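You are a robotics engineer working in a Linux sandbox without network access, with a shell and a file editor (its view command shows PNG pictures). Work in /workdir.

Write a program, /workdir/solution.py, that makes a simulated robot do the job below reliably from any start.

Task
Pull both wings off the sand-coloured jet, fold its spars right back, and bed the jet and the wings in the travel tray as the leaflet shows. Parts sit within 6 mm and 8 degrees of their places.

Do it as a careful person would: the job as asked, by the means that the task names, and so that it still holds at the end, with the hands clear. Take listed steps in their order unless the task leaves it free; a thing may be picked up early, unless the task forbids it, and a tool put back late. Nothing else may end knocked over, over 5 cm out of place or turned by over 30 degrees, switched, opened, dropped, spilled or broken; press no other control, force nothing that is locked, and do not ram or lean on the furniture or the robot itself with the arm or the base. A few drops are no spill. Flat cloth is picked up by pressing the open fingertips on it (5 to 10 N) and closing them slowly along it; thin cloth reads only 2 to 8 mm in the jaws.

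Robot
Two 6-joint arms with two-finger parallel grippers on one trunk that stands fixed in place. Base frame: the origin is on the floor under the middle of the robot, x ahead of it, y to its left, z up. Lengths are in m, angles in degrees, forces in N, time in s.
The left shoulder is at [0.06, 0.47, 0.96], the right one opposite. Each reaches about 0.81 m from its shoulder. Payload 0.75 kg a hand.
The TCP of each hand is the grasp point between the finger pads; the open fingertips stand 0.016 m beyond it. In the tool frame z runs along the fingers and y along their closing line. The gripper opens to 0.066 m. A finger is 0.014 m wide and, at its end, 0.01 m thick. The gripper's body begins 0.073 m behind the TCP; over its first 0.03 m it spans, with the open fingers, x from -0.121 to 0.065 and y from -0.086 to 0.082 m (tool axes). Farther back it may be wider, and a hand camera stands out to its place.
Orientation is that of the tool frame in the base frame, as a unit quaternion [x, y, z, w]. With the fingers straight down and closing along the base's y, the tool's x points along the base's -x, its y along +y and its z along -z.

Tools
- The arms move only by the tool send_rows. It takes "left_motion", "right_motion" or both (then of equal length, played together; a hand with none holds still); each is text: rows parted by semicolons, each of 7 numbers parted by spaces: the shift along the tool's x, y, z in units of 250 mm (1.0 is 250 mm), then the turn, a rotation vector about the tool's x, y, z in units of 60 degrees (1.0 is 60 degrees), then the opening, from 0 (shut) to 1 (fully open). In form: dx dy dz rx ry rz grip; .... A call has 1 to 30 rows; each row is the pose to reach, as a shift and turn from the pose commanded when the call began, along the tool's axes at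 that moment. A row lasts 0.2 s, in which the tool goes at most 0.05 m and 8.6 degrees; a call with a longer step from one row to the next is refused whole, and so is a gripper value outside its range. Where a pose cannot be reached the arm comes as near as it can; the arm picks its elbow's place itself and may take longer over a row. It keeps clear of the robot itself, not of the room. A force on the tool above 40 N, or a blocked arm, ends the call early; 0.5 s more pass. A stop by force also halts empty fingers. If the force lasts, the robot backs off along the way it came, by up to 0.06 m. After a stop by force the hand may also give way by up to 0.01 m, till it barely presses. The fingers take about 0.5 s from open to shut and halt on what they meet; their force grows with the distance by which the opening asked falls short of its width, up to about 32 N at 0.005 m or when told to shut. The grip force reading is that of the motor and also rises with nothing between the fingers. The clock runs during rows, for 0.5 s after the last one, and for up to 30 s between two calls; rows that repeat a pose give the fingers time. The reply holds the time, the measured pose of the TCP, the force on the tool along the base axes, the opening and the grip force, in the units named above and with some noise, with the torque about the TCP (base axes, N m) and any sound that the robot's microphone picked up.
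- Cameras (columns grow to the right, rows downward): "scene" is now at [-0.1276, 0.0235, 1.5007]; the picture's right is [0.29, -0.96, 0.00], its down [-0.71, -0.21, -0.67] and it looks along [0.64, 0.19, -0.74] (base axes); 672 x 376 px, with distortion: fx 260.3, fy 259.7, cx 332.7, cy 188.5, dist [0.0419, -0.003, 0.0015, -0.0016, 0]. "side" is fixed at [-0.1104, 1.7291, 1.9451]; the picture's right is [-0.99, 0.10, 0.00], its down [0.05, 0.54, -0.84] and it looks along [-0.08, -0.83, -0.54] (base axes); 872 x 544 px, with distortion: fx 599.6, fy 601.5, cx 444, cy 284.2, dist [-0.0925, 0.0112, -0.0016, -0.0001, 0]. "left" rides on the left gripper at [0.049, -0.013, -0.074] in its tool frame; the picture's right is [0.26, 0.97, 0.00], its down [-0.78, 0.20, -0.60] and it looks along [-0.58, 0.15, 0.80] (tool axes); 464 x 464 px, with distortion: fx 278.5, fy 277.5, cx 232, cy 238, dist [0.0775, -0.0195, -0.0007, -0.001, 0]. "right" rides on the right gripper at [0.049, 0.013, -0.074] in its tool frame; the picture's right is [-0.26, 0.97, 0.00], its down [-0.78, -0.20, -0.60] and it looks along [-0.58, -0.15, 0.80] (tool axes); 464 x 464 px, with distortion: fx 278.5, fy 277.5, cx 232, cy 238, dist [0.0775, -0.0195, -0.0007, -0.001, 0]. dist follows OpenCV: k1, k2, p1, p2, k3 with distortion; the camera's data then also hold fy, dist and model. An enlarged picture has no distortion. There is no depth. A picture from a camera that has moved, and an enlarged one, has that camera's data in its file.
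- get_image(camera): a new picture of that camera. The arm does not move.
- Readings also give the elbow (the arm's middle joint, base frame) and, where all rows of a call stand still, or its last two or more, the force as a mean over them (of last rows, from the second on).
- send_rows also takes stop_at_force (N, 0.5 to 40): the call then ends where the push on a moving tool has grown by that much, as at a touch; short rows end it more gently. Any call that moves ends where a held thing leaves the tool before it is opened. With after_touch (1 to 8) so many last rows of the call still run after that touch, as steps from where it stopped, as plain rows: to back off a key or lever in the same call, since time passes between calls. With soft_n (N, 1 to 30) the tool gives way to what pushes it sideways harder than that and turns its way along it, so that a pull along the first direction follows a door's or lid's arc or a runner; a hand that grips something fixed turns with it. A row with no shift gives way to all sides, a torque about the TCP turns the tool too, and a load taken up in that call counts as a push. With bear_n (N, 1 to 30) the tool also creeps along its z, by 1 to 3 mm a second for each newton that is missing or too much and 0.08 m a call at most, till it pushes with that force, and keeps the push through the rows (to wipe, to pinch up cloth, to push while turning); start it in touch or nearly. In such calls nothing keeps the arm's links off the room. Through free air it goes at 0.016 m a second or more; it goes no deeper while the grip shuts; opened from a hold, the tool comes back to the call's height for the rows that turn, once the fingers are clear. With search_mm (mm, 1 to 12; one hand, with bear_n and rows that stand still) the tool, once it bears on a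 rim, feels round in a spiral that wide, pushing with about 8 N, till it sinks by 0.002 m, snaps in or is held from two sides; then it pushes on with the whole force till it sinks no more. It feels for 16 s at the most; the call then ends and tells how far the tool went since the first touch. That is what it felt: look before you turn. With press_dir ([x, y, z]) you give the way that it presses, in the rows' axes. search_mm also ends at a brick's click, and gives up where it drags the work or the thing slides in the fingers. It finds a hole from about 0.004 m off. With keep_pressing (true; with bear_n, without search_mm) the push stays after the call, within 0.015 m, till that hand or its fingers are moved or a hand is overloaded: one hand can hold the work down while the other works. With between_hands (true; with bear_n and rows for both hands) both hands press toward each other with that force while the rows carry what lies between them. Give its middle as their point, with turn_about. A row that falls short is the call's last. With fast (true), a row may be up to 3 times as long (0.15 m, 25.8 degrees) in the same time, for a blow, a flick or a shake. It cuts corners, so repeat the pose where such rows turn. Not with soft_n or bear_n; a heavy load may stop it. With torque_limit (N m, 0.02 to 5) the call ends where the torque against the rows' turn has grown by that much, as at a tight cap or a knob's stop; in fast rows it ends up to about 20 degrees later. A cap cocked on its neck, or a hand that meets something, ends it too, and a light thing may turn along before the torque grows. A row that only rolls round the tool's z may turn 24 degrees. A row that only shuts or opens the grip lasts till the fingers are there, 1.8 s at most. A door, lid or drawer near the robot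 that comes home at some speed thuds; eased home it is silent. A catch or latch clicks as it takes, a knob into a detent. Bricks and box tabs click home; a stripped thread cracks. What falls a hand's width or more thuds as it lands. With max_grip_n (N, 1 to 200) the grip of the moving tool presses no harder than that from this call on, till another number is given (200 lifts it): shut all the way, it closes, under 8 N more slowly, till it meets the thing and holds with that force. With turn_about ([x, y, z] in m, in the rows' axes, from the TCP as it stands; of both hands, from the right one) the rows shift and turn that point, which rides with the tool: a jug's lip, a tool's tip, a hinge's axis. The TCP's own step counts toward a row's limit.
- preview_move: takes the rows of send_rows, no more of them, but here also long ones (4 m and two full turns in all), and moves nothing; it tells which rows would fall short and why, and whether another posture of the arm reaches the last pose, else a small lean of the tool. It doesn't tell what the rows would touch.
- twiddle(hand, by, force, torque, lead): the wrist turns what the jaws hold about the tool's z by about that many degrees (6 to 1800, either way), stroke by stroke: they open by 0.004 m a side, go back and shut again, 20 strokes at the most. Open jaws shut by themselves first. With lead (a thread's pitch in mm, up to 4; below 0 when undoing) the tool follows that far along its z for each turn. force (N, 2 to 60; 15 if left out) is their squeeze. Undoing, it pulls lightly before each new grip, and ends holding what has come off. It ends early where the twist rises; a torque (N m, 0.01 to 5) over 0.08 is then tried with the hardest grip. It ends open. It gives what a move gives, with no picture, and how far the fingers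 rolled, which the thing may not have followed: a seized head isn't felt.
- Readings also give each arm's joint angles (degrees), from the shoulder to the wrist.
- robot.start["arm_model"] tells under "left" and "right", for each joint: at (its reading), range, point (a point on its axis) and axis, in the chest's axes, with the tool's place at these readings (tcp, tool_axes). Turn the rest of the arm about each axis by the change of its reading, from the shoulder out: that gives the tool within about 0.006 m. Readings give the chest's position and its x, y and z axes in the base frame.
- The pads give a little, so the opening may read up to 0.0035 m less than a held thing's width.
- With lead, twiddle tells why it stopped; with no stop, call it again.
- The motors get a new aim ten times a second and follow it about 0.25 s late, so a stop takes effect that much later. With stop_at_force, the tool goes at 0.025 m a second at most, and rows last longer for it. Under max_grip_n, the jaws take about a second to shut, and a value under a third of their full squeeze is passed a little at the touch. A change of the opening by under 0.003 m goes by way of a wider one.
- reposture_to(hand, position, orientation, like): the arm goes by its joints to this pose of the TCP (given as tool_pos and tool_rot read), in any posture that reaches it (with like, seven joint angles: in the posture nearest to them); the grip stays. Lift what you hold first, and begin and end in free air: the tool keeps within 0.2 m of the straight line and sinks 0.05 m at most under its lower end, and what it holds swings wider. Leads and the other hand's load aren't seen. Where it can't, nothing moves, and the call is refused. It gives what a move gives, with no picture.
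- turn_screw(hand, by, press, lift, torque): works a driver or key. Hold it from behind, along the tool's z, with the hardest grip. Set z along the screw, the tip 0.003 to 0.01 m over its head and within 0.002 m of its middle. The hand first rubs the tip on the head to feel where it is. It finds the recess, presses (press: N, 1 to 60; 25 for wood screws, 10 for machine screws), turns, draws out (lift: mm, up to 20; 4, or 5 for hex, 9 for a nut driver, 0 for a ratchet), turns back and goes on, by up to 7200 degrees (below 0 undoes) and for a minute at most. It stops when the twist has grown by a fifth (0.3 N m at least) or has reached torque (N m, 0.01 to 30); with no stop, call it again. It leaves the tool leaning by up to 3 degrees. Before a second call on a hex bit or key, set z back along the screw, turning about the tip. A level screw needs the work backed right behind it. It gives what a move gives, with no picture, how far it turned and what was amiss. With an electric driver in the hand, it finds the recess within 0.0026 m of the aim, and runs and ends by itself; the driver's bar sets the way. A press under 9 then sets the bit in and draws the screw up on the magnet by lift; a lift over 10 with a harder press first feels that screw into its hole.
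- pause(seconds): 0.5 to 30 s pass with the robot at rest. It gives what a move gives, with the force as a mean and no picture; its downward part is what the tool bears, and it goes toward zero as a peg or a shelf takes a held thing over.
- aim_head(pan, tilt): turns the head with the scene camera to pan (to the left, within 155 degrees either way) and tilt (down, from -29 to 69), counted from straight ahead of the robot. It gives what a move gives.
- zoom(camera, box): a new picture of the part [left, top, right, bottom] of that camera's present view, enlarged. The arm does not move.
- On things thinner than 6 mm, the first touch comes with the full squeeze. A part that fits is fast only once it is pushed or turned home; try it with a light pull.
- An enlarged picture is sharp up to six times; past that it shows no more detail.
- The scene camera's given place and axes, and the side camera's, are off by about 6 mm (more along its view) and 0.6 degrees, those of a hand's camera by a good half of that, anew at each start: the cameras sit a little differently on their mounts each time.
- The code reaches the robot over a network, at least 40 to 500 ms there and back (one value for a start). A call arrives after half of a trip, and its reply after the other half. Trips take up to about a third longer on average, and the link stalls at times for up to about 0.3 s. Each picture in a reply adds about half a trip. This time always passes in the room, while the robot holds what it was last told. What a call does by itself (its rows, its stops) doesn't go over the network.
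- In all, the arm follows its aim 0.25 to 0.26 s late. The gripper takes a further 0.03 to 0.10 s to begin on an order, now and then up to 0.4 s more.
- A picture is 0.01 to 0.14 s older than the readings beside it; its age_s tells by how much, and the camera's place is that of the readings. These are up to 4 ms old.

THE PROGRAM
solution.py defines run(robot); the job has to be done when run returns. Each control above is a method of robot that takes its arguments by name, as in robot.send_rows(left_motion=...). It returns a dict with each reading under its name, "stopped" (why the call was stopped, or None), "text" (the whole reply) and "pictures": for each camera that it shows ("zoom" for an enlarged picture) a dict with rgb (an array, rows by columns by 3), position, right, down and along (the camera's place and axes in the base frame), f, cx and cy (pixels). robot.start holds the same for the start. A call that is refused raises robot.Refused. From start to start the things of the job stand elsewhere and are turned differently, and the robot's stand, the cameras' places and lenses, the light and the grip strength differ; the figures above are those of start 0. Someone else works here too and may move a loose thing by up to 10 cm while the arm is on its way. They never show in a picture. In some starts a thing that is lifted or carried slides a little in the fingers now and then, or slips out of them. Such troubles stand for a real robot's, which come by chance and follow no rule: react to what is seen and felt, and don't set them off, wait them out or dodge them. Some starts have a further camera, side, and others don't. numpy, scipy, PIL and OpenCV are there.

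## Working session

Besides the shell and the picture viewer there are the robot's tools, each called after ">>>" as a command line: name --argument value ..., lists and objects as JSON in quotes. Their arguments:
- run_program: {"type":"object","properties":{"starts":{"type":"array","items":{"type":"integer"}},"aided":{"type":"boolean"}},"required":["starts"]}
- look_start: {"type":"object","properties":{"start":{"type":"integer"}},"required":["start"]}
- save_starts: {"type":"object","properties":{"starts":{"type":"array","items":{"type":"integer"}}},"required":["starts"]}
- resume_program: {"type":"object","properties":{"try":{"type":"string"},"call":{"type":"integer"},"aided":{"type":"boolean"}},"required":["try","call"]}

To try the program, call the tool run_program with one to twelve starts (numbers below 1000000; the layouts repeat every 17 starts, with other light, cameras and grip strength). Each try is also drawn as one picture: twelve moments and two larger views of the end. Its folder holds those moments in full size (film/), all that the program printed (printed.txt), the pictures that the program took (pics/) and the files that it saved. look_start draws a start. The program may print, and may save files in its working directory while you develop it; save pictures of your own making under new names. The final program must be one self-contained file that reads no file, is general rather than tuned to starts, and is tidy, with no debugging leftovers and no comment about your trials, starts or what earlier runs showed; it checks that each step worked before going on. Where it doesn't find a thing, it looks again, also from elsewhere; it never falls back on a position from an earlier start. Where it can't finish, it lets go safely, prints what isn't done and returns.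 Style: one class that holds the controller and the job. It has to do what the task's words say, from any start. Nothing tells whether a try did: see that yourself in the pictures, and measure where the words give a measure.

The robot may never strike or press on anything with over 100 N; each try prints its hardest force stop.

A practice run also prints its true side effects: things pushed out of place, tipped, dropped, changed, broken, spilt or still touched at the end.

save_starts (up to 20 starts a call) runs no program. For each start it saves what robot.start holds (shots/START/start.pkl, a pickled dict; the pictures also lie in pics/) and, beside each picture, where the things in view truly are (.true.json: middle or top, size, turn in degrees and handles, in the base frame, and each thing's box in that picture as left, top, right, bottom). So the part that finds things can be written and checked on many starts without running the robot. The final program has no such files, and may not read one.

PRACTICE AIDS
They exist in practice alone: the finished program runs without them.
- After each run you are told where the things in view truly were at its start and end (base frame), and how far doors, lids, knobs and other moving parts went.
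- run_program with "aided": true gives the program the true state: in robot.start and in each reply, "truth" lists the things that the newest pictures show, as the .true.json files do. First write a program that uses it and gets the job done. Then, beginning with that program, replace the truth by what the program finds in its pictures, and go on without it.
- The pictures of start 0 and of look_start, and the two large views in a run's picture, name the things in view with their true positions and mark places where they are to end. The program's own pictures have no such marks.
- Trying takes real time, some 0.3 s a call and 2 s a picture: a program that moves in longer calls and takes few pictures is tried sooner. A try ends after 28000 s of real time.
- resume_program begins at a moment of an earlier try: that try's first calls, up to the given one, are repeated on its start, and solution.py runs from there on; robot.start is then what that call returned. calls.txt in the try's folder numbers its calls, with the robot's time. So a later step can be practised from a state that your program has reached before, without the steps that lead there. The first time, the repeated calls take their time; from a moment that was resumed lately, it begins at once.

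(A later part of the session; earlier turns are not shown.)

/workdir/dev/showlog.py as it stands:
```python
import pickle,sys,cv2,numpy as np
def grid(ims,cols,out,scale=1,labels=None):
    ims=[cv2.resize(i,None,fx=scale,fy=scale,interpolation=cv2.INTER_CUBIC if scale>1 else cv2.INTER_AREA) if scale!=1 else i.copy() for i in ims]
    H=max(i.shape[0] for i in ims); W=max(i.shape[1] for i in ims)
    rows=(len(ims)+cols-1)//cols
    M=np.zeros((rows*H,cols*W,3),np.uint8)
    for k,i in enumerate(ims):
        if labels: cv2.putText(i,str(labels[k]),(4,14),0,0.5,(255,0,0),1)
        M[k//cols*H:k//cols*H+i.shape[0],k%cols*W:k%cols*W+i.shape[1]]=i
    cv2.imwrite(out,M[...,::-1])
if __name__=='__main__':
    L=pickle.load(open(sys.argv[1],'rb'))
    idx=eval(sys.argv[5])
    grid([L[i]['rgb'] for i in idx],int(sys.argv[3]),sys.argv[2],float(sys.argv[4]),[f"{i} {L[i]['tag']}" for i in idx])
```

```bash
cd /workdir && cat src/60_find.py src/70_plan.py
```

```text
    # ------------------------------------------------------------ finding the things

    def fit(self, thing, views, spread, reaches, start=None):
        """Fit a thing to some views. It strays from where it is believed to be by the spread."""
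        others, backdrops = self.screens(thing), self.screens(thing, self.tray)
        fit = Record(pose=thing.pose if start is None else start)
        for stage in (reaches[:-1], reaches[-1:]):
            own = [] if "wing" in thing.name else [(fit.pose, thing.solids)]
            sightings = [(view, visible(view, thing.edges, fit.pose, others + own, 0.5, backdrops))
                         for view in views]
            fit = align(fit.pose, sightings, thing.pose, np.diag(np.square(spread)), stage)
        fit.worth = (fit.support - 0.3).sum()
        return fit

    def find_tray(self, views):
        """Measure the tray where it was, and else look for it all over the board."""
        spread, reaches = (60, 60, 0.1, 0.05, 0.05, 20), (6, 4, 3, 2)
        best = self.fit(self.tray, views, spread, reaches)
        if best.score < 0.5:
            evidence = [(view, np.clip(view.warm, -0.4, 0.4) * unscreened(view, [])) for view in views]
            for _, pose in search(evidence, TRAY_PLAN, TRAY_RIM - 8, 3, range(-45, 46, 3)):
                fit = self.fit(self.tray, views, spread, reaches, shift(z=-pose[2, 3]) @ pose)
                best = max(best, fit, key=lambda fit: fit.worth)
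        self.tray.pose = best.pose

    def find_jet(self, views):
        """Measure the jet where it was, and else look for it all over the board."""
        def fits(pose):
            level = shift(z=self.ground(pose[:3, 3]) - pose[2, 3]) @ levelled(pose)
            standing = self.fit(new_jet(level, self.spars), views, (15, 15, 2, 1.5, 1.5, 8), (9, 6, 3, 2))
            tipped = self.fit(new_jet(standing.pose, self.spars), views, (15, 15, 12, 8, 8, 8), (9, 6, 3, 2))
            tipped.worth *= 0.85
            return [standing, tipped]

        last, self.jet = self.jet, None
        options = fits(last.pose) if last else []
        if not options or options[0].score < 0.6:
            evidence = [(view, view.sand * unscreened(view, [(np.eye(4), LEAFLET_SPACE)])) for view in views]
            for _, pose in search(evidence, JET_PLAN, 52, 4, range(0, 360, 4)):
                options += fits(pose)
        best = max(options, key=lambda fit: fit.worth)
        if best.score > 0.3 and best.support.sum() > 40:
            self.jet = new_jet(best.pose, self.spars)

    def measure_spars(self, views):
        jet = self.jet
        screens = self.screens(jet) + [(jet.pose, JET_SOLIDS)]

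        def worth(side, angle):
            outline = moved(spar_frame(side, angle), SPAR_EDGES)
            sightings = [(view, visible(view, outline, jet.pose, screens, 0)) for view in views]
            return (align(jet.pose, sightings, jet.pose, 1e-6 * np.eye(6), [2.5]).support - 0.25).sum()

        for side in SIDES:
            angle = max(np.arange(0, SPAR_FOLD + 1, 3), key=partial(worth, side))
            angle = max(angle + np.arange(-2, 2.1, 0.5), key=partial(worth, side))
            if worth(side, angle) > 4:
                self.spars[side] = angle
        jet.solids = new_jet(jet.pose, self.spars).solids

    def find_wings(self, views, last):
        """Measure the wings where they were, and else look for them all over the board, either way
        up, the plainer one first."""
        for _ in SIDES:
            screens = self.screens(self.tray) + [(np.eye(4), LEAFLET_SPACE)]
            evidence = {1: [(view, view.sand * unscreened(view, screens + [(self.tray.pose, TRAY_WALLS)]))
                            for view in views],
                        -1: [(view, view.grey * unscreened(view, screens + [(self.tray.pose, TRAY_SPACE)]))
                             for view in views]}
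            missing = sorted(SIDES.keys() - self.wings.keys())
            options = [self.weigh_wing(side, pose, True, views, evidence)
                       for side in missing for pose in self.wing_places(side, last.get(side))]
            plain = any(wing.score > 0.58 and wing.worth > 1.2 for wing in options)
            guesses = [(side, last[side].pose, False) for side in missing if side in last]
            guesses += [] if plain else self.wing_guesses(missing, evidence)
            options += [self.weigh_wing(*guess, views, evidence) for guess in guesses]
            best = max(options, key=lambda wing: wing.worth)
            for _ in range(2):
                if not best.level and best.score < 0.72:
                    best = max([best] + [self.weigh_wing(best.side, nudge(best.pose, step), False, views, evidence)
                                         for step in JOLTS], key=lambda wing: wing.worth)
            if best.worth > 0.25:
                self.wings[best.side] = best

    def wing_places(self, side, last):
        """Where a wing may well lie level: in its bed, on its spar, or on the mat where it was."""
        poses = [self.tray.pose @ WING_BEDS[side]]
        if self.jet is not None:
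            poses.append(self.jet.pose @ spar_frame(side, self.spars[side]) @ WING_ON_SPAR @ handed(side))
        if last is not None and lean(last.pose) < 4 and abs(last.pose[2, 3] - WING_ON_MAT) < 5:
            flip = turn("x", 0 if last.pose[2, 2] > 0 else 180)
            poses.append(shift(z=WING_ON_MAT - last.pose[2, 3]) @ levelled(last.pose) @ flip)
        return poses

    def wing_guesses(self, sides, evidence):
        """Rough poses of wings, and whether they would lie level there."""
        found = []
        for side, (face, height) in product(sides, ((1, WING_ON_MAT), (-1, WING_ON_MAT),
                                                    (1, 25), (-1, 25), (1, 48), (-1, 48))):
            flip = turn("x", 90 - 90 * face)
            outline = place(flip @ handed(side), [(x, y, 0) for x, y in WING])
            shapes = [(outline * (1.12, 1.25, 1), -0.5), (outline, 1)]
            found += [(score, side, pose @ flip) for score, pose in search(evidence[face], shapes, height, 4)]
        guesses, top = [], max(score for score, *_ in found)
        for score, side, pose in found:
            if score > 0.5 * top and self.misfit(new_wing(side, pose)) < 22:
                guesses.append((side, pose, False))
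                if pose[2, 3] == WING_ON_MAT:
                    guesses += [(side, shift(z=height) @ pose, True)
                                for height in {0.0, float(self.ground(pose[:3, 3]))}]
        return guesses

    def weigh_wing(self, side, pose, level, views, evidence):
        """A wing fitted from a guess, with what speaks for it: its colour, its edges and seams,
        and that it rests on something."""
        wing = new_wing(side, pose)
        fit = self.fit(wing, views, (10, 10, 0.5, 0.4, 0.4, 8) if level else (12, 12, 12, 10, 10, 10),
                       (8, 5, 3, 2))
        wing.pose, wing.level, wing.score = fit.pose, level, fit.score
        face = place(wing.pose @ handed(side), WING_FACE)
        cover = sum(sample(picture, project(view, face)).mean()
                    for view, picture in evidence[1 if wing.pose[2, 2] > 0 else -1])
        wing.worth = ((cover + min(fit.worth / 60, 8 * cover)) * (1.1 if level else 1)
                      / (1 + (max(0, self.misfit(wing) - 4) / 8) ** 2))
        return wing

    def misfit(self, wing):
        """How far a wing floats clear of all things, or is sunk in them."""
        skin = skin_of(wing.pose, wing.solids)[::4]
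        height = (skin[:, 2] - self.ground(skin)).min()
        room = min(clearance(pose, solids, skin) for pose, solids in self.screens(wing))
        return max(min(room, height), -height, -room - 4)

    def ground(self, points):
        """The height of what lies under points: the tray's floor, the mat or the table."""
        in_tray = (np.abs(place(inverse(self.tray.pose), points)[..., :2]) < TRAY).all(-1)
        return np.where(in_tray, TRAY_FLOOR, np.where((np.abs(points[..., :2]) < MAT).all(-1), 0.0, TABLE))

    def follow(self, arm, thing, with_scene=False, doubt=3.0):
        """Look at a thing with a hand's camera and correct its pose, and the hold on it."""
        views = [self.hand_view(arm)]
        if with_scene:
            views.append(self.scene_view(place(thing.pose, corners_of(thing))))
        resting = thing is not arm.load and lean(thing.pose) < 1.5 and doubt <= 3
        spread = doubt * np.array([1, 1, 0.3, 0.3, 0.3, 1] if resting else [1] * 6)
        fit = self.fit(thing, views, spread, (2.5 * doubt, 4, 2.5, 1.5))
        if fit.score < 0.7:
            pivot = views[0].tool if thing is arm.load else thing.pose
            for step in JOLTS:
                start = pivot @ nudge(np.eye(4), step) @ inverse(pivot) @ thing.pose
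                other = self.fit(thing, views, 3 * spread, (8, 5, 4, 2.5, 1.5), start)
                fit = other if other.worth > 1.15 * fit.worth + 2 else fit
        if fit.score < 0.42 or fit.support.sum() < 12:
            raise Trouble(f"the {thing.name} is not where it should be")
        thing.pose = fit.pose
        if thing is arm.load:
            arm.hold = inverse(views[0].tool) @ fit.pose
        return fit

    def follow_tray(self):
        """Look whether the tray was moved. Gives by how much."""
        before = self.tray.pose
        self.find_tray([self.scene_view(rectangle((-200, 230), (-440, 20), 20))])
        if (apart(before, self.tray.pose) < (3, 1)).all():
            self.tray.pose = before
        return self.tray.pose @ inverse(before)

    def overview(self):
        """Park the arms and take enlarged pictures of both halves of the board."""
        for arm in self.arms:
            self.park(arm)
        return [self.scene_view(rectangle((-200, 230), span, 20)) for span in ((-30, 470), (-440, 20))]

    def start_up(self):
        for arm in self.arms:
            self.begin(arm)
        self.find_workplace()
        self.find_things(self.overview())
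        self.calibrate(self.right, self.tray.pose[:3, 3] + (-20, 60, 0))
        self.park(self.right)
        return self.calibrate(self.left, np.array([0.0, 230, 0]))

    def find_things(self, views):
        last, self.wings = self.wings, {}
        self.find_tray(views)
        self.find_jet(views)
        if self.jet is not None:
            self.measure_spars(views)
        self.find_wings(views, last)

    def survey(self, views=()):
        """Find all things anew. The scene camera cannot tell how high a wing lies, so a hand's
        camera looks too unless the wing lies level where it was believed to be."""
        last, views = self.wings, self.overview() + list(views)
        self.find_things(views)
        doubtful = [wing for side, wing in self.wings.items() if not wing.level or wing.score < 0.5
                    or side not in last or (apart(last[side].pose, wing.pose) > (8, 4)).any()]
        if self.jet is None or len(self.wings) < 2 or lean(self.jet.pose) > 6:
            doubtful.append(self.jet)
        views = views[:2]
        for thing in doubtful:
            point = np.array([0.0, 200, 0]) if thing is None else thing.pose[:3, 3]
            arm = self.left if place(inverse(self.base), point)[1] > 0 else self.right
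            self.clear_the_way(arm)
            views += self.look_around(arm, point, (-55, 55))
        if doubtful:
            self.find_things(views)

    # ------------------------------------------------------------ planning

    def strain(self, arm, poses):
        """What it costs an arm to take these poses: more near its limits, endless beyond them."""
        joints = self.joints_for(arm, poses)
        room = np.minimum(joints - JOINT_LOW, JOINT_HIGH - joints)
        return np.where(room > 0, 1.5 * np.clip(1 - room / 25, 0, 1) ** 2, np.inf).sum(-1)

    def obstacles(self, *without):
        """Points on the things."""
        return np.vstack([skin_of(*screen) for screen in self.screens(*without)])

    def crowding(self, arm, poses, opening, obstacles):
        """What it costs a hand to pass these poses: more near things, endless where it touches."""
        solids, points = hand_solids(arm.side, round(opening)), hand_points(arm.side, round(opening))
        body, room = np.vstack([each.corners for each in solids[2:]]), np.inf
        for pose in poses:
            x, _, z = place(arm.shoulder @ forward(self.joints_for(arm, pose)), points).T
            near = obstacles[np.abs(obstacles - pose[:3, 3]).max(1) < 220]
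            room = min(room, clearance(pose, solids[:2], near), clearance(pose, solids[2:], near) - 3,
                       place(pose, body)[:, 2].min() - 10, np.maximum(x - STAND_FRONT, z - STAND_TOP).min(),
                       depth(LEAFLET_SPACE, place(pose, points)).min() - 5)
            if room < 0.5 or self.tip_height(pose, opening) < -5:
                return np.inf
        return max(0.0, 7 - room) / 3

    def tip_height(self, pose, opening):
        tips = fingertips(pose, opening)
        return (tips[:, 2] - self.ground(tips)).min()

    def free_spots(self, thing):
        """The poses on the mat at which a thing can be set down clear of the others."""
        if thing is self.jet:
            poses, probes = spots_on_mat(WHEELS, 0), corners_of(thing)
            scale, margin = (1, 1, 1), 14
        else:
            feet = place(handed(thing.side), [(-35, -30, 0), (-25, 35, 0), (20, -30, 0), (20, 15, 0)])
            poses = spots_on_mat(feet, WING_ON_MAT)
            probes = place(handed(thing.side), [*WING_FACE[::12], *[(x, y, 0) for x, y in WING]])
            scale, margin = (1, 1, 0.7), 18
        others = np.vstack([self.obstacles(thing, *self.wings_on_jet() * (thing is self.jet)),
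                            skin_of(self.tray.pose, TRAY_SPACE)])
        tree = cKDTree(np.unique(np.round(others * scale / 4), axis=0) * 4)
        probes = spread_over(poses, probes)
        free = np.isinf(tree.query(probes * scale, distance_upper_bound=margin)[0])
        return poses[(free & (depth(LEAFLET_SPACE, probes) > margin)).all(1)]

    def stops(self, thing):
        """The free spots that lie between the arms."""
        spots = self.free_spots(thing)
        x, y, _ = place(inverse(self.base), spots[:, :3, 3]).T
        return spots[np.hypot(x - 60, np.abs(y) + 470) < (820 if thing is self.jet else 690)]

    def grips_for(self, thing):
        if thing is self.jet:
            return fin_grips()
        if any(arm.load is thing for arm in self.arms):
            return wing_grips(thing.side, 1, WING_ON_MAT, STATIONS)
        bite = np.clip(thing.pose[2, 3] - self.ground(thing.pose[:3, 3]), WING_ON_MAT, 4.5)
        outer = (36, 50) if thing.pose[2, 3] > TRAY_RIM else ()
        return wing_grips(thing.side, np.sign(thing.pose[2, 2]), bite, STATIONS + outer)

    def plan(self, thing, goals, wishes=0.0, stops=(), grips=None):
        """The first leg, as (arm, grip, pose), of the cheapest way to bring a thing to one of some
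        goals, each with its cost. On the way it may be set down at stops and taken up anew."""
        options = list(product(self.arms, grips or self.grips_for(thing)))
        held = [(arm, Record(**{**vars(arm.grip), "pose": inverse(arm.hold)}))
                for arm in self.arms if arm.load is thing]
        options = held + options
        poses = np.array([thing.pose, *goals, *stops])
        final = np.r_[np.inf, wishes + np.zeros(len(goals)), np.full(len(stops), np.inf)]
        cost = np.array([self.strain(arm, poses @ grip.pose)
                         + self.strain(arm, shift(z=35) @ poses @ grip.pose) / 2
                         + grip.cost / 2 + self.failures[arm.name, grip.key] for arm, grip in options])
        if held:
            cost[:, 0] = np.r_[0, np.full(len(options) - 1, np.inf)]
        obstacles, checked = self.obstacles(thing), {(0, 0)} if held else set()
        while chain := cheapest_chain(cost, final):
            fresh = [link for link in chain if link not in checked]
            for option, spot in fresh:
                arm, grip = options[option]
                way_in = [poses[spot] @ grip.pose @ shift(z=-back) for back in (0, 12, 30)]
                opening = grip.width + 7 if spot == chain[-1][1] else grip.opening
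                cost[option, spot] += self.crowding(arm, way_in, opening, obstacles)
                checked.add((option, spot))
            if not fresh:
                (arm, grip), goal = options[chain[1][0]], poses[chain[1][1]]
                if thing is not self.jet or self.jet_path(arm, grip.pose, thing.pose, goal):
                    return arm, grip, goal
                cost[chain[1]] = np.inf
        raise NoWay(f"no way was found to move the {thing.name}")

    def jet_path(self, arm, grip, start, goal):
        """Poses that take the jet low and level from above its start to above its goal, or None."""
        low = all(self.ground(place(pose, WHEELS)).max() <= 0 for pose in (start, goal))
        start, goal = (shift(z=(22 if low else 48) - pose[2, 3]) @ levelled(pose) for pose in (start, goal))
        short = (heading(goal) - heading(start) + 180) % 360 - 180
        touching = [wing for wing in self.wings.values()
                    if clearance(self.jet.pose, self.jet.solids, skin_of(wing.pose, wing.solids)) < 5]
        obstacles = self.obstacles(self.jet, *touching)
        for swing, back in product((short, short - np.copysign(360, short)), (0, WRIST)):
            pivot = shift(*place(grip, (0, 0, -back)))
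            step = np.r_[gap(start @ pivot, goal @ pivot)[:3], 0, 0, swing]
            count = int(max(np.linalg.norm(step[:3]) / 30, abs(swing) / 6)) + 1
            path = np.array([nudge(start @ pivot, step * k / count) @ inverse(pivot) for k in range(count + 1)])
            if (abs(swing) < 200 and np.isfinite(self.strain(arm, path @ grip)).all()
                    and np.abs(np.diff(self.joints_for(arm, path @ grip), axis=0)).max() < 25
                    and depth(LEAFLET_SPACE, spread_over(path, corners_of(self.jet))).min() > 10
                    and all(clearance(pose, self.jet.solids, obstacles) > 5 for pose in path[1::2])
                    and np.isfinite(self.crowding(arm, path[1::2] @ grip, 2, obstacles))):
                return list(path)
        return None

    def wings_on_jet(self):
        """The wings that the jet bears, the highest first."""
        def borne(wing):
            skin = skin_of(wing.pose, wing.solids)
            skin = skin[skin[:, 2] > self.jet.pose[2, 3] + 28]
            return len(skin) and clearance(self.jet.pose, self.jet.solids, skin - 3 * UP) < 4

        return sorted(filter(borne, self.wings.values()), key=lambda wing: -wing.pose[2, 3])

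    def aloft(self, wing):
        corners = place(wing.pose, corners_of(wing))
        return (corners[:, 2] - self.ground(corners)).min() > 8

    def ways_off(self, wing):
        """The poses to which a wing can be drawn off the jet, and how much it rubs on the way.
        From a spar it comes off along its span."""
        jet, skin = self.jet, skin_of(wing.pose, wing.solids)[::3]
        ways = [UP] + [slanted(bearing, angle) for bearing in range(0, 360, 20) for angle in (50, 87)]
        if clearance(jet.pose, jet.solids[len(JET_SOLIDS):], skin) < -0.5:
            ways = [unit((wing.pose @ handed(wing.side) @ turn("z", -WING_SWEEP))[:3, 0] * (1, 1, 0))]
        rooms = np.array([[clearance(jet.pose, jet.solids, skin + way * step) for step in range(4, 140, 4)]
                          for way in ways])
        rubbing = np.clip(3 - rooms, 0, None).sum(1)
        best = [k for k in rubbing.argsort()[:10] if rubbing[k] < rubbing.min() + 8]
        return ([shift(*ways[k] * (4 * (rooms[k] < 5).sum() + 14)) @ wing.pose for k in best],
                rubbing[best] / 3)

    def finger_path(self, points, fronts, obstacles):
        """An arm, and the poses in which its shut fingers touch some points in turn: with their
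        side, from the given fronts, or with their tips where the fronts are None."""
        finger, best = skin_of(np.eye(4), hand_solids(1, 0)[:2]), (np.inf, None, None)
        for arm, angle, spin in product(self.arms, (0, 12, 24, 34, 42, 50), range(0, 360, 30)):
            upright = tool_at(np.zeros(3), -slanted(self.bearing(arm, points[0]), angle), slanted(spin, 90))
            skin = place(upright, finger)
            if fronts is None:
                tips = points - skin[skin[:, 2].argmin()] * (0.5, 0.5, 1)
            else:
                side = skin[np.abs(skin[:, 2] - 7) < 3]
                tips = points - 7 * UP - (side @ fronts.T).min(0)[:, None] * fronts
            path = [shift(*tip) @ upright for tip in tips]
            cost = (angle / 30) ** 2 + self.strain(arm, np.array([*path, shift(z=40) @ path[0]])).max()
            if cost < best[0]:
                cost += self.crowding(arm, path[::4], 0, obstacles)
                best = min(best, (cost, arm, path), key=lambda choice: choice[0])
        if best[1] is None:
            raise NoWay("the fingers cannot get there")
        return best[1:]

    def bearing(self, arm, point):
        """The direction from a point to an arm's shoulder."""
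        x, y, _ = (self.base @ arm.shoulder)[:3, 3] - point
        return np.degrees(np.arctan2(y, x))

    def meeting(self, giver, taker):
        """Where a held wing can pass to the other hand, and that hand's grip on its top."""
        wing = giver.load
        giving = skin_of(inverse(giver.hold), hand_solids(giver.side, round(self.width(giver))))
        poses = np.array([self.base @ shift(x, y, 1020) @ turn("z", swivel) @ turn("x", tilt + giver.side * 90)
                          @ turn("z", spin) for x, y, swivel, tilt, spin in
                          product((300, 380), (-60, 0, 60), (-20, 0, 20), (-25, 0, 25), range(0, 360, 30))])
        given = self.strain(giver, poses @ inverse(giver.hold))
        given += self.strain(giver, poses @ inverse(giver.hold) @ shift(z=-70))
        given += np.abs(self.joints_for(giver, poses @ inverse(giver.hold))[:, 5]) / 200
        best = (np.inf, None, None)
        for grip in wing_grips(wing.side, 1, 5, STATIONS):
            room = clearance(grip.pose, hand_solids(taker.side, round(grip.opening)), giving)
            cost = given + grip.cost + max(0, 18 - room) / 4 + self.failures[taker.name, grip.key]
            cost += sum(self.strain(taker, poses @ grip.pose @ shift(z=-back)) for back in (0, 70))
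            if room > 6:
                best = min(best, (cost.min(), poses[cost.argmin()], grip), key=lambda choice: choice[0])
        if best[1] is None:
            raise NoWay(f"the {wing.name} cannot be handed over")
        return best[1:]
```

```bash
cd /workdir && cat src/80_skills.py src/90_job.py; cat dev/full.py
```

```text
    # ------------------------------------------------------------ handling

    def pick(self, arm, thing, grip):
        """Take a thing by a grip, and look at it twice on the way in."""
        def target(back=0.0):
            return thing.pose @ grip.pose @ shift(z=-back)

        arm.opening, arm.grip = grip.opening, grip
        self.travel(arm, target(80))
        self.follow(arm, thing)
        self.settle(arm, target(35), within=3, tries=2, pace=20)
        self.follow(arm, thing)
        self.settle(arm, target(12), within=1.5, tries=4)
        if self.tip_height(target(), grip.opening) < 1.5:
            self.move(arm, target(), shift(z=-5) @ target(), pace=4)
        else:
            self.settle(arm, target(), within=1.2, tries=4, pace=5)
        self.close_on(arm, thing, grip)

    def close_on(self, arm, thing, grip):
        self.set_jaws(arm, 0, max_grip_n=grip.force)
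        if abs(self.width(arm) - grip.width) > max(1.4, 0.17 * grip.width):
            raise Trouble(f"the fingers missed the {thing.name}")
        arm.load, arm.grip, arm.hold = thing, grip, inverse(self.tool(arm)) @ thing.pose

    def release(self, arm, back=45.0):
        """Open just enough, and draw the hand back."""
        if arm.load is not None:
            arm.load.pose, arm.load = self.tool(arm) @ arm.hold, None
        self.set_jaws(arm, self.width(arm) + (7 if self.width(arm) > 15 else 20))
        self.move(arm, arm.goal @ shift(z=-12), pace=5)
        self.move(arm, arm.goal @ shift(z=12 - back), pace=15)

    def holding(self, arm, pose, height=0.0):
        """The tool's pose that brings what it holds to a pose, or some height above it."""
        return shift(z=height) @ pose @ inverse(arm.hold)

    def lift(self, arm, height):
        self.move(arm, shift(z=height) @ self.tool(arm), pace=6)
        self.follow(arm, arm.load)

    def hover(self, arm, goal, height, within):
        """Bring the held thing over its goal, by sight, till none of it is off to the side."""
        thing = arm.load
        for _ in range(5):
            self.settle(arm, self.holding(arm, goal, height), within=0.6 * within, tries=8)
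            self.follow(arm, thing, with_scene=thing is self.jet)
            miss = place(thing.pose, corners_of(thing)) - place(goal, corners_of(thing))
            if np.abs(miss[:, :2]).max() < within:
                break

    def set_wing_down(self, arm, goal):
        """Carry the held wing to a spot on the mat or to its bed, and let go."""
        wing = arm.load
        self.travel(arm, self.holding(arm, goal, 40))
        self.follow(arm, wing)
        if self.ground(goal[:3, 3]) > 0:
            goal = self.follow_tray() @ goal
            self.hover(arm, goal, max(0, 30 - goal[2, 3]), 1.0)
            self.settle(arm, self.holding(arm, goal, 1), within=0.8, tries=5, pace=3)
        else:
            self.settle(arm, self.holding(arm, goal, 12), within=3, tries=2)
            height = max(0.5, -self.tip_height(self.holding(arm, goal), self.width(arm)))
            self.settle(arm, self.holding(arm, goal, height), within=2, tries=2, pace=4)
        self.release(arm)
        self.follow(arm, wing, with_scene=True, doubt=4)

    def set_jet_down(self, arm, goal):
        """Carry the held jet low and level to a spot on the mat or to its bed, and let go."""
        jet, bedding = self.jet, self.ground(goal[:3, 3]) > 0
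        path = self.jet_path(arm, inverse(arm.hold), jet.pose, goal)
        if path is None:
            raise Trouble("there is no room to carry the jet")
        riders = [(wing, inverse(jet.pose)) for wing in self.wings_on_jet() if self.aloft(wing)]
        self.lift(arm, min(20, path[0][2, 3] - jet.pose[2, 3]))
        for stage in [path[:1]] + [path[first:first + 6] for first in range(1, len(path), 6)]:
            self.move(arm, *[self.holding(arm, pose) for pose in stage], pace=14)
            self.follow(arm, jet, with_scene=bedding)
        if bedding:
            goal = self.follow_tray() @ goal
            self.hover(arm, goal, 14, 1.5)
        self.settle(arm, self.holding(arm, goal, 3), within=1.5, tries=3, pace=4)
        self.move(arm, self.holding(arm, goal, -1), pace=3)
        self.release(arm, 60)
        for wing, seat in riders:
            wing.pose = jet.pose @ seat @ wing.pose

    def deliver(self, thing, goals, wishes=0.0, stops=()):
        """Do the next leg of a thing's way: take it unless it is held, carry it, set it down."""
        arm, grip, goal = self.plan(thing, goals, wishes, stops)
        self.clear_the_way(arm)
        if arm.load is not thing:
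            self.pick(arm, thing, grip)
            if thing is not self.jet:
                self.lift(arm, 30)
        if thing is self.jet:
            self.set_jet_down(arm, goal)
        else:
            self.set_wing_down(arm, goal)

    def clear_the_way(self, arm):
        for other in self.arms:
            if other is not arm:
                self.park(other)

    def take_off(self, wing):
        """Pull a wing off the jet and lay it aside."""
        arm, grip, goal = self.plan(wing, *self.ways_off(wing))
        way = goal[:3, 3] - wing.pose[:3, 3]
        self.clear_the_way(arm)
        self.pick(arm, wing, grip)
        self.follow(arm, wing)
        self.move(arm, shift(*way) @ self.tool(arm), pace=5)
        self.follow(arm, wing)
        self.lift(arm, 25)
        self.lay_aside(wing)

    def lay_aside(self, wing):
        """Lay a wing on the mat, away from the room that the jet needs next to the tray."""
        spots = self.free_spots(wing)
        if wing.pose[2, 2] < 0:
            spots = spots @ turn("x", 180)
        self.deliver(wing, spots, (400 - spots[:, 1, 3]) / 100 + np.abs(spots[:, 0, 3] + 60) / 100)

    def bring_jet_nearer(self, wing):
        """Set the jet where a wing can be pulled off it with ease."""
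        spots, obstacles = self.free_spots(self.jet), self.obstacles(wing)
        ends = [inverse(self.jet.pose) @ pose for pose in (wing.pose, self.ways_off(wing)[0][0])]
        ease = np.full(len(spots), np.inf)
        for grip in self.grips_for(wing):
            room = min(clearance(wing.pose @ grip.pose @ shift(z=-back), hand_solids(1, round(grip.opening)),
                                 obstacles) for back in (0, 12, 30))
            if room > 1.5:
                ease = np.minimum(ease, grip.cost / 2 + max(0, 7 - room) / 3
                                  + sum(self.strain(self.left, spots @ end @ grip.pose) for end in ends))
        moves = np.array([apart(self.jet.pose, spot) @ (0.01, 0.02) for spot in spots])
        self.deliver(self.jet, spots, 3 * ease + moves)

    def fold(self, side):
        """Push a spar back with the shut fingers."""
        jet = self.jet
        spars = np.array([jet.pose @ spar_frame(side, angle) for angle in
                          np.linspace(jet.spars[side] - 12, SPAR_FOLD + 5 + 3 * self.folds[side], 9)])
        arm, path = self.finger_path(spread_over(spars, [SPAR_TOUCH])[:, 0], spars[:, :3, :3] @ SPAR_FRONT,
                                     np.vstack([self.obstacles(jet), skin_of(jet.pose, JET_SOLIDS)]))
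        path = self.reach_with_fingers(arm, jet, path)
        self.settle(arm, path[0], within=1.5, tries=3, pace=5)
        self.folds[side] += 1
        self.move(arm, *path[1:], pace=4)
        self.move(arm, path[-2], path[-2] @ shift(z=-60), pace=10)

    def reach_with_fingers(self, arm, thing, path):
        """Bring the shut fingers over the start of a path. Gives the path as the thing is seen."""
        self.clear_the_way(arm)
        before, arm.opening = thing.pose, FULL_OPENING
        self.travel(arm, path[0] @ shift(z=-70))
        self.follow(arm, thing)
        self.set_jaws(arm, 0)
        path = [thing.pose @ inverse(before) @ pose for pose in path]
        self.settle(arm, shift(z=18) @ path[0], within=2, tries=3)
        return path

    def drag(self, wing):
        """Slide a wing that cannot be gripped to an easier place, with the fingertips on it."""
        obstacles = self.obstacles(wing)

        def ease(way):
            rooms = [clearance(shift(*part * way) @ wing.pose, wing.solids, obstacles) for part in (0.3, 0.6, 1)]
            return sum(rooms) - np.linalg.norm(wing.pose[:2, 3] + way[:2] - (-60, 120))

        way = max((60 * slanted(bearing, 90) for bearing in range(0, 360, 15)), key=ease)
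        points = place(wing.pose @ handed(wing.side), [(x, -6 - 0.2 * x, 0) for x in (-45, -12, 25)])
        for point in sorted(points, key=lambda point: -point @ way):
            with suppress(NoWay):
                arm, path = self.finger_path(point + 3 * UP + np.outer(np.linspace(0, 1, 5), way), None, obstacles)
                path = self.reach_with_fingers(arm, wing, path)
                self.move(arm, path[0], *[shift(z=-9) @ pose for pose in path], pace=4)
                self.move(arm, path[-1] @ shift(z=-50), pace=10)
                return
        raise NoWay(f"the {wing.name} is out of reach")

    def turn_over(self, wing):
        """Turn an upside-down wing over by passing it from one hand to the other."""
        grips = wing_grips(wing.side, -1, WING_ON_MAT, [22])
        giver, grip, _ = self.plan(wing, [shift(z=30) @ wing.pose], grips=grips)
        taker = self.left if giver is self.right else self.right
        self.clear_the_way(giver)
        self.pick(giver, wing, grip)
        self.lift(giver, 30)
        pose, grip = self.meeting(giver, taker)
        self.travel(giver, self.holding(giver, pose), height=220, pace=30)
        taker.opening, taker.grip = grip.opening, grip
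        wing.pose = self.tool(giver) @ giver.hold
        self.travel(taker, wing.pose @ grip.pose @ shift(z=-80), height=220)
        for back in (40, 15, 0):
            self.follow(taker, wing, doubt=8 if back == 40 else 3)
            self.settle(taker, wing.pose @ grip.pose @ shift(z=-back), within=1.5, tries=4)
        self.close_on(taker, wing, grip)
        self.release(giver, 70)
        self.park(giver)
        self.follow(taker, wing)
        self.stow(wing)

    def beds(self, thing):
        """A thing's place in the tray, and its cost. Where the hand has no room, a wing may be let
        go at the height of the pegs, or a little aslant."""
        if thing is self.jet:
            return [self.tray.pose @ JET_BED], 0.0
        bed, ways = self.tray.pose @ WING_BEDS[thing.side], list(product((0, 4, 7), (0, -4, 4, -8, 8)))
        return ([bed @ shift(z=height + 0.3 * abs(roll)) @ turn("x", roll) for height, roll in ways],
                np.array([0.6 * height + 0.7 * abs(roll) for height, roll in ways]))

    # ------------------------------------------------------------ the job

    def bedded(self, thing, slack=1.0):
        if thing is None:
            return False
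        distance, angle = apart(self.beds(thing)[0][0], thing.pose)
        return distance < 4 * slack and angle < (2.5 if thing is self.jet else 5) * slack

    def unfolded(self):
        return [side for side in SIDES if self.jet.spars[side] < SPAR_FOLD - 1.5 - self.folds[side] / 2]

    def undone(self):
        """What is left to do, in words."""
        if self.jet is None:
            return ["the jet was not found"]
        return ([f"the {SIDES[side]} spar is not folded" for side in self.unfolded()]
                + ["the jet is not in its bed"] * (not self.bedded(self.jet))
                + [f"the {name} wing is not in its bed" for side, name in SIDES.items()
                   if not self.bedded(self.wings.get(side))])

    def next_steps(self):
        """The steps that may come next, the best first, each with what it is done to."""
        if self.jet is None:
            return []
        borne = self.wings_on_jet()
        aloft = list(filter(self.aloft, borne))
        loose = sorted((wing for wing in self.wings.values() if not self.bedded(wing)),
                       key=lambda wing: (-round(wing.pose[2, 3] / 5), wing.pose[1, 3]))
        steps = list(product([self.take_off], borne))
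        if aloft:
            return steps + list(product([self.bring_jet_nearer, self.drag], aloft))
        if self.unfolded():
            return steps + list(product([self.fold], self.unfolded()))
        if not self.bedded(self.jet):
            return steps + [(self.stow, self.jet)] + list(product([self.lay_aside], loose))
        return ([(self.stow if wing.pose[2, 2] > 0 else self.turn_over, wing) for wing in loose]
                + list(product([self.drag], loose)))

    def stow(self, thing):
        self.deliver(thing, *self.beds(thing), self.stops(thing))

    def take_step(self):
        """Do the first of the next steps that can be done. One that was tried often comes last."""
        steps = {(step.__name__, getattr(thing, "name", thing)): partial(step, thing)
                 for step, thing in self.next_steps()}
        for key in sorted(steps, key=lambda key: self.tries[key] // 4):
            self.tries[key] += 1
            try:
                steps[key]()
                return
            except NoWay:
                self.tries[key] -= 1
                if any(arm.load for arm in self.arms):
                    raise
        raise Trouble("no step can be done as things seem to lie")

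    def recover(self):
        """After a step that failed, put down what is still held, let go and draw back."""
        for arm in self.arms:
            if arm.parked:
                continue
            if arm.grip is not None:
                self.failures[arm.name, arm.grip.key] += 1
            arm.goal = self.tool(arm)
            if arm.load is not None and self.width(arm) < 0.5 * arm.grip.width:
                arm.load = None
            if arm.load is not None:
                held = place(arm.goal @ arm.hold, corners_of(arm.load))
                height = (held[:, 2] - self.ground(held)).min()
                with suppress(Trouble):
                    self.move(arm, shift(z=-max(0, height - 2)) @ arm.goal, pace=6, stop_at_force=12)
            with suppress(Trouble):
                self.release(arm)

    def work(self):
        views = self.start_up()
        for _ in range(MOST_STEPS):
            try:
                self.survey(views)
                views = []
                if not self.undone():
                    print("Done: the spars are folded, and the jet and both wings are in the tray.")
                    return
                self.take_step()
            except (Trouble, self.robot.Refused) as trouble:
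                print(f"Trying again: {trouble}.")
                self.recover()
        self.survey()
        print("Not done: " + "; ".join(self.undone()) + ".")


def run(robot):
    JetPacker(robot).work()

import time, traceback
class Full(Exp):
    def __init__(s, robot):
        s.out=open('res.txt','w'); s.depth=0; s.t0=time.time(); s.lastview=None; super().__init__(robot); s.robot.out=s.out
    def w(s,*a): print(f'[{s.robot.n:3d} {s.reply.get("t",0):5.0f}s]','  '*s.depth+' '.join(str(x) for x in a),file=s.out,flush=True)
    def name_of(s,th): return {'jet':'sand-coloured jet','tray':'travel tray'}.get(th.name,'sand-coloured '+th.name)
    def cmp(s,th):
        if th is None: return 'none'
        b=f'{th.name} {th.pose[:3,3]} h{heading(th.pose):.1f} t{np.degrees(np.arccos(np.clip(th.pose[2,2],-1,1))):.1f}'
        t=s.robot.truth.get(s.name_of(th))
        if not t or 'travel board' not in s.robot.truth: return b
        c=np.array(t['centre'])*1e3-s.B(); mid=place(th.pose,(0,0,50)) if th.name=='jet' else th.pose[:3,3]+(0,0,13.5*(th.name=='tray'))
        return b+f' | err {mid-c} dh{(heading(th.pose)-t["yaw"]-90+180)%360-180:.1f} tt{t["tilt"]}'
    def shoot(s,camera,box=None):
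        v=super().shoot(camera,box); v.cam=camera; return v
    def hand_view(s,arm):
        v=super().hand_view(arm); s.keep(v,arm.name); s.state()
        s.w(f'view {len(s.log)-1} {arm.name} {"ok" if v.sure else "UNSURE"} {v.fit.score:.2f} n{v.fit.support.sum():.0f}',v.fit.step); return v
    def scene_view(s,p):
        v=super().scene_view(p); s.keep(v,'scene'); s.state(); return v
    def state(s):
        s.log[-1]['things']={t.name:t.pose.copy() for t in (s.tray,s.jet,*s.wings.values()) if t is not None}; s.log[-1]['spars']=dict(s.spars); s.log[-1]['gains']=dict(s.gains)
        s.log[-1]['loads']=[a.load and a.load.name for a in s.arms]
    def play(s,arm,aims,**k):
        h=super().play(arm,aims,**k)
        if h: s.w('HALT',arm.name,[l for l in s.reply['text'].split('\n') if 'reach' in l or 'stopped' in l],s.force(arm))
        return h
    def follow(s,arm,thing,*a,**k):
        before=thing.pose
        try: f=super().follow(arm,thing,*a,**k)
        except Trouble: s.w('follow FAILED',s.cmp(thing)); raise
        s.log[-1]['after']=(thing.name,thing.pose.copy())
        s.w(f'follow {f.score:.2f} n{f.support.sum():.0f} step{gap(before,thing.pose)}',s.cmp(thing)); return f
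    def settle(s,arm,pose,*a,**k):
        n=s.robot.n; d=super().settle(arm,pose,*a,**k); s.w(f'settle {pose[:3,3]} x{s.robot.n-n} miss {gap(pose,s.tool(arm))} F{s.force(arm)}'); return d
    def set_jaws(s,arm,o,**k):
        r=super().set_jaws(arm,o,**k); s.w(f'jaws {o:.1f} -> {r:.1f} gf {s.reply[arm.name+"_gripper_force"]} tool {s.tool(arm)[:3,3]} F{s.force(arm)}'); return r
    def survey(s,*a,**k):
        r=super().survey(*a,**k)
        for th in (s.tray,s.jet,*s.wings.values()): s.w('  =',s.cmp(th),*([f'level{th.level:d} sc{th.score:.2f} w{th.worth:.2f}'] if th is not None and 'wing' in th.name else []))
        s.w('  = spars',s.spars,[s.robot.truth.get(n+' stub spar',{}).get('now') for n in ('port','starboard')],s.undone()); return r
    def plan(s,thing,*a,**k):
        t=time.process_time(); arm,grip,goal=super().plan(thing,*a,**k)
        s.w(f'plan {thing.name} {arm.name} {grip.key} -> {goal[:3,3]} h{heading(goal):.0f} t{lean(goal):.0f} {time.process_time()-t:.1f}s'); return arm,grip,goal
def _trace(name):
    def f(s,*a,**k):
        d=lambda x: getattr(x,'name',None) or getattr(x,'key',None) or (x if np.ndim(x)==0 else '.')
        s.w(name.upper(),*[d(x) for x in a]); s.depth+=1
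        try: return getattr(super(Traced,s),name)(*a,**k)
        except Trouble as e:
            if not hasattr(e,'told'): e.told=1; s.w('!!',type(e).__name__,e); print(' ',s.robot.n,name,type(e).__name__,e)
            raise
        finally: s.depth-=1
    f.__name__=name; return f
class Traced(Full): pass
for _n in TRACED if 'TRACED' in globals() else 'start_up survey calibrate pick release lift hover set_wing_down set_jet_down take_off lay_aside bring_jet_nearer fold drag turn_over stow recover push_off nudge_home'.split():
    if hasattr(JetPacker,_n): setattr(Traced,_n,_trace(_n))
def run(robot):
    e=Traced(robot)
    try: e.work()
    except BaseException: traceback.print_exc(file=e.out); raise
    finally: e.w('end; wall %.0f cpu %.0f'%(time.time()-e.t0,time.process_time())); print('calls',e.robot.n,'wall %.0f cpu %.0f'%(time.time()-e.t0,time.process_time())); e.save()
```

```bash
cd /workdir && cat dev/expbase.py dev/lib.py; ls runs/026_start0 runs/026_start0/film | head -60; wc -l runs/026*/res.txt
```

```text
# ======== development only
import pickle
np.set_printoptions(precision=1, suppress=True, linewidth=200)
class Spy:
    def __init__(s, robot): s._r=robot; s.start=robot.start; s.Refused=robot.Refused; s.truth={}; s.note(robot.start); s.n=0
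    def note(s, r):
        t=r.get('truth')
        if t: s.truth.update({x['name']:x for x in (t if isinstance(t,list) else t['things'])})
    def __getattr__(s, k):
        def f(**kw):
            r=getattr(s._r,k)(**kw); s.note(r); s.n+=1
            if r.get('stopped'): print('   STOPPED',s.n,k,r['stopped'],file=getattr(s,'__dict__').get('out'))
            if 'sound' in r.get('text',''): print('   SOUND',s.n,[l for l in r['text'].split('\n') if 'sound' in l],file=s.__dict__.get('out'))
            return r
        return f
class Exp(JetPacker):
    def __init__(s, robot):
        s.log=[]; s.moves=[]; super().__init__(Spy(robot))
    def B(s): return np.array(s.robot.truth['travel board']['centre'])*1e3+[0,0,3]
    def tr(s, name):
        t=[v for k,v in s.robot.truth.items() if name in k][0]
        return np.array(t['centre'])*1e3-s.B(), t.get('yaw',0)+90, t.get('tilt',0), t.get('now')
    def tpose(s, name):
        c,yaw,_,_=s.tr(name)
        if name=='jet': c[2]-=50
        return shift(*c)@turn('z',yaw)
    def say(s, tag, arm=None):
        o=f'[{s.robot.n}] {tag}'
        if arm: T=s.tool(arm); o+=f' tool {T[:3,3]} F {s.force(arm)} w {s.width(arm):.1f} gf {s.reply[arm.name+"_gripper_force"]}'
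        for k,t in s.robot.truth.items():
            if 'spar' in k: o+=f' | {k[0]}spar {t["now"]}'
            elif 'sand' in k: o+=f' | {k[14]} {np.round(np.array(t["centre"])*1e3-s.B()).astype(int)} {t["yaw"]+90:.0f} t{t["tilt"]}'
        print(o)
    def keep(s, view, tag):
        s.log.append(dict(tag=tag,n=s.robot.n,truth=dict(s.robot.truth),rgb=view.rgb.astype(np.uint8),pose=view.pose,focus=view.focus,middle=view.middle,bend=view.bend,tool=getattr(view,'tool',None),read={k:v for k,v in s.reply.items() if k not in('pictures','text','truth')},tools=[s.tool(s.left),s.tool(s.right)]))
        return view
    def look(s, arm, tag):
        v=s.keep(s.hand_view(arm),tag); print(f'   look {len(s.log)-1} {tag} {v.fit.score:.2f} n{v.fit.support.sum():.0f}',v.fit.step); return v
    def scene(s, c, r, tag):
        return s.keep(s.scene_view(np.array(c)+[[x*r,y*r,0] for x in(-1,1) for y in(-1,1)]),tag)
    def save(s): pickle.dump(s.log,open('log.pkl','wb')); pickle.dump(s.moves,open('moves.pkl','wb'))
    def play(s, arm, aims, **k):
        a0=arm.aim; r0=s.reading(arm); ok=super().play(arm,aims,**k); J=lambda T: backward(inverse(arm.shoulder)@T)
        s.moves.append(dict(n=s.robot.n,arm=arm.name,aim0=J(a0),aim=J(arm.aim),read0=J(r0),read=s.joints(arm),rows=len(aims),F=s.force(arm),A=arm.aim,R=s.reading(arm))); return ok
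def run(robot):
    e=Exp(robot)
    try: experiment(e)
    finally: e.save()
import glob,pickle,sys,time,json
for f in sorted(glob.glob('/workdir/src/*.py')): pass
_src=''.join(open(f).read() for f in sorted(glob.glob('/workdir/src/*.py')))
open('/tmp/sol.py','w').write(_src); exec(compile(_src,'/tmp/sol.py','exec'))
np.set_printoptions(precision=2, suppress=True, linewidth=200)
from showlog import grid
def things(t): return {x['name']:x for x in (t if isinstance(t,list) else t['things'])}
def overlay(view,items,S=1,gamma=0.8):
    im=(255*(np.clip(view.rgb,0,255)/255)**gamma).astype(np.uint8)
    if S!=1: im=cv2.resize(im,None,fx=S,fy=S,interpolation=cv2.INTER_CUBIC)
    for groups,pose,col in items:
        for g in groups:
            for u in project(view,place(pose,g.points)): cv2.circle(im,tuple(np.round(((u+.5)*S-.5)*16).astype(int)),14,col,-1,cv2.LINE_AA,4)
    return im
def make_fake(s,L):
    st=pickle.load(open(f'/workdir/shots/{s}/start.pkl','rb'))
    class R:
        start=st
        def aim_head(self,**k): return L[0]['read']
    class P(JetPacker):
        queue=[]
        def shoot(self,camera,box=None):
            p=L[self.queue.pop(0)]; self.reply=p['read']; return read_view(p)
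    return P(R())
def load_log(run): return pickle.load(open(glob.glob(f'/workdir/runs/{run}/log.pkl')[0],'rb'))
def mkview(e):
    v=Record(rgb=e['rgb'].astype(np.float32),screens=[],size=np.array(e['rgb'].shape[1::-1]),pose=e['pose'],focus=e['focus'],middle=e['middle'],bend=e['bend'],tool=e['tool'],cam=e['tag'])
    g=e['gains'].get(e['tag']); develop(v,np.ones(3) if g is None else g)
    if e['tag']=='scene': v.screens=[(T,hand_solids(s,66)) for T,s in zip(e['tools'],(1,-1))]
    else: v.screens=[(e['tool'],hand_solids(1,round(1000*e['read'][e['tag']+'_width']))[:2])]
    return v
def mkpacker(e,s=4):
    st=pickle.load(open(f'/workdir/shots/{s}/start.pkl','rb')); p=JetPacker(Record(start=st)); T=e['things']
    p.base=shift(*-(np.array(e['truth']['travel board']['centre'])*1e3+[0,0,3])); p.tray=new_tray(T['tray']); p.spars.update(e['spars'])
    if 'jet' in T: p.jet=new_jet(T['jet'],p.spars)
    for side,n in SIDES.items():
        if n+' wing' in T: p.wings[side]=new_wing(side,T[n+' wing'])
    return p
def true_of(e,name):
    t=e['truth'].get('sand-coloured '+name); B=np.array(e['truth']['travel board']['centre'])*1e3+[0,0,3]
    return (np.array(t['centre'])*1e3-B,t['yaw']+90,t['tilt']) if t else None
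runs/026_start0:
calls.txt
film
film.png
log.pkl
moves.pkl
pics
printed.txt
res.txt
solution.py

runs/026_start0/film:
00_0s.png
01_50s.png
02_112s.png
03_178s.png
04_271s.png
05_393s.png
06_565s.png
07_781s.png
08_1087s.png
09_1304s.png
10_1532s.png
11_1783s.png
   393 runs/026_start0/res.txt
   390 runs/026_start11/res.txt
   234 runs/026_start12/res.txt
   365 runs/026_start16/res.txt
   362 runs/026_start2/res.txt
   243 runs/026_start4/res.txt
  1987 total
```

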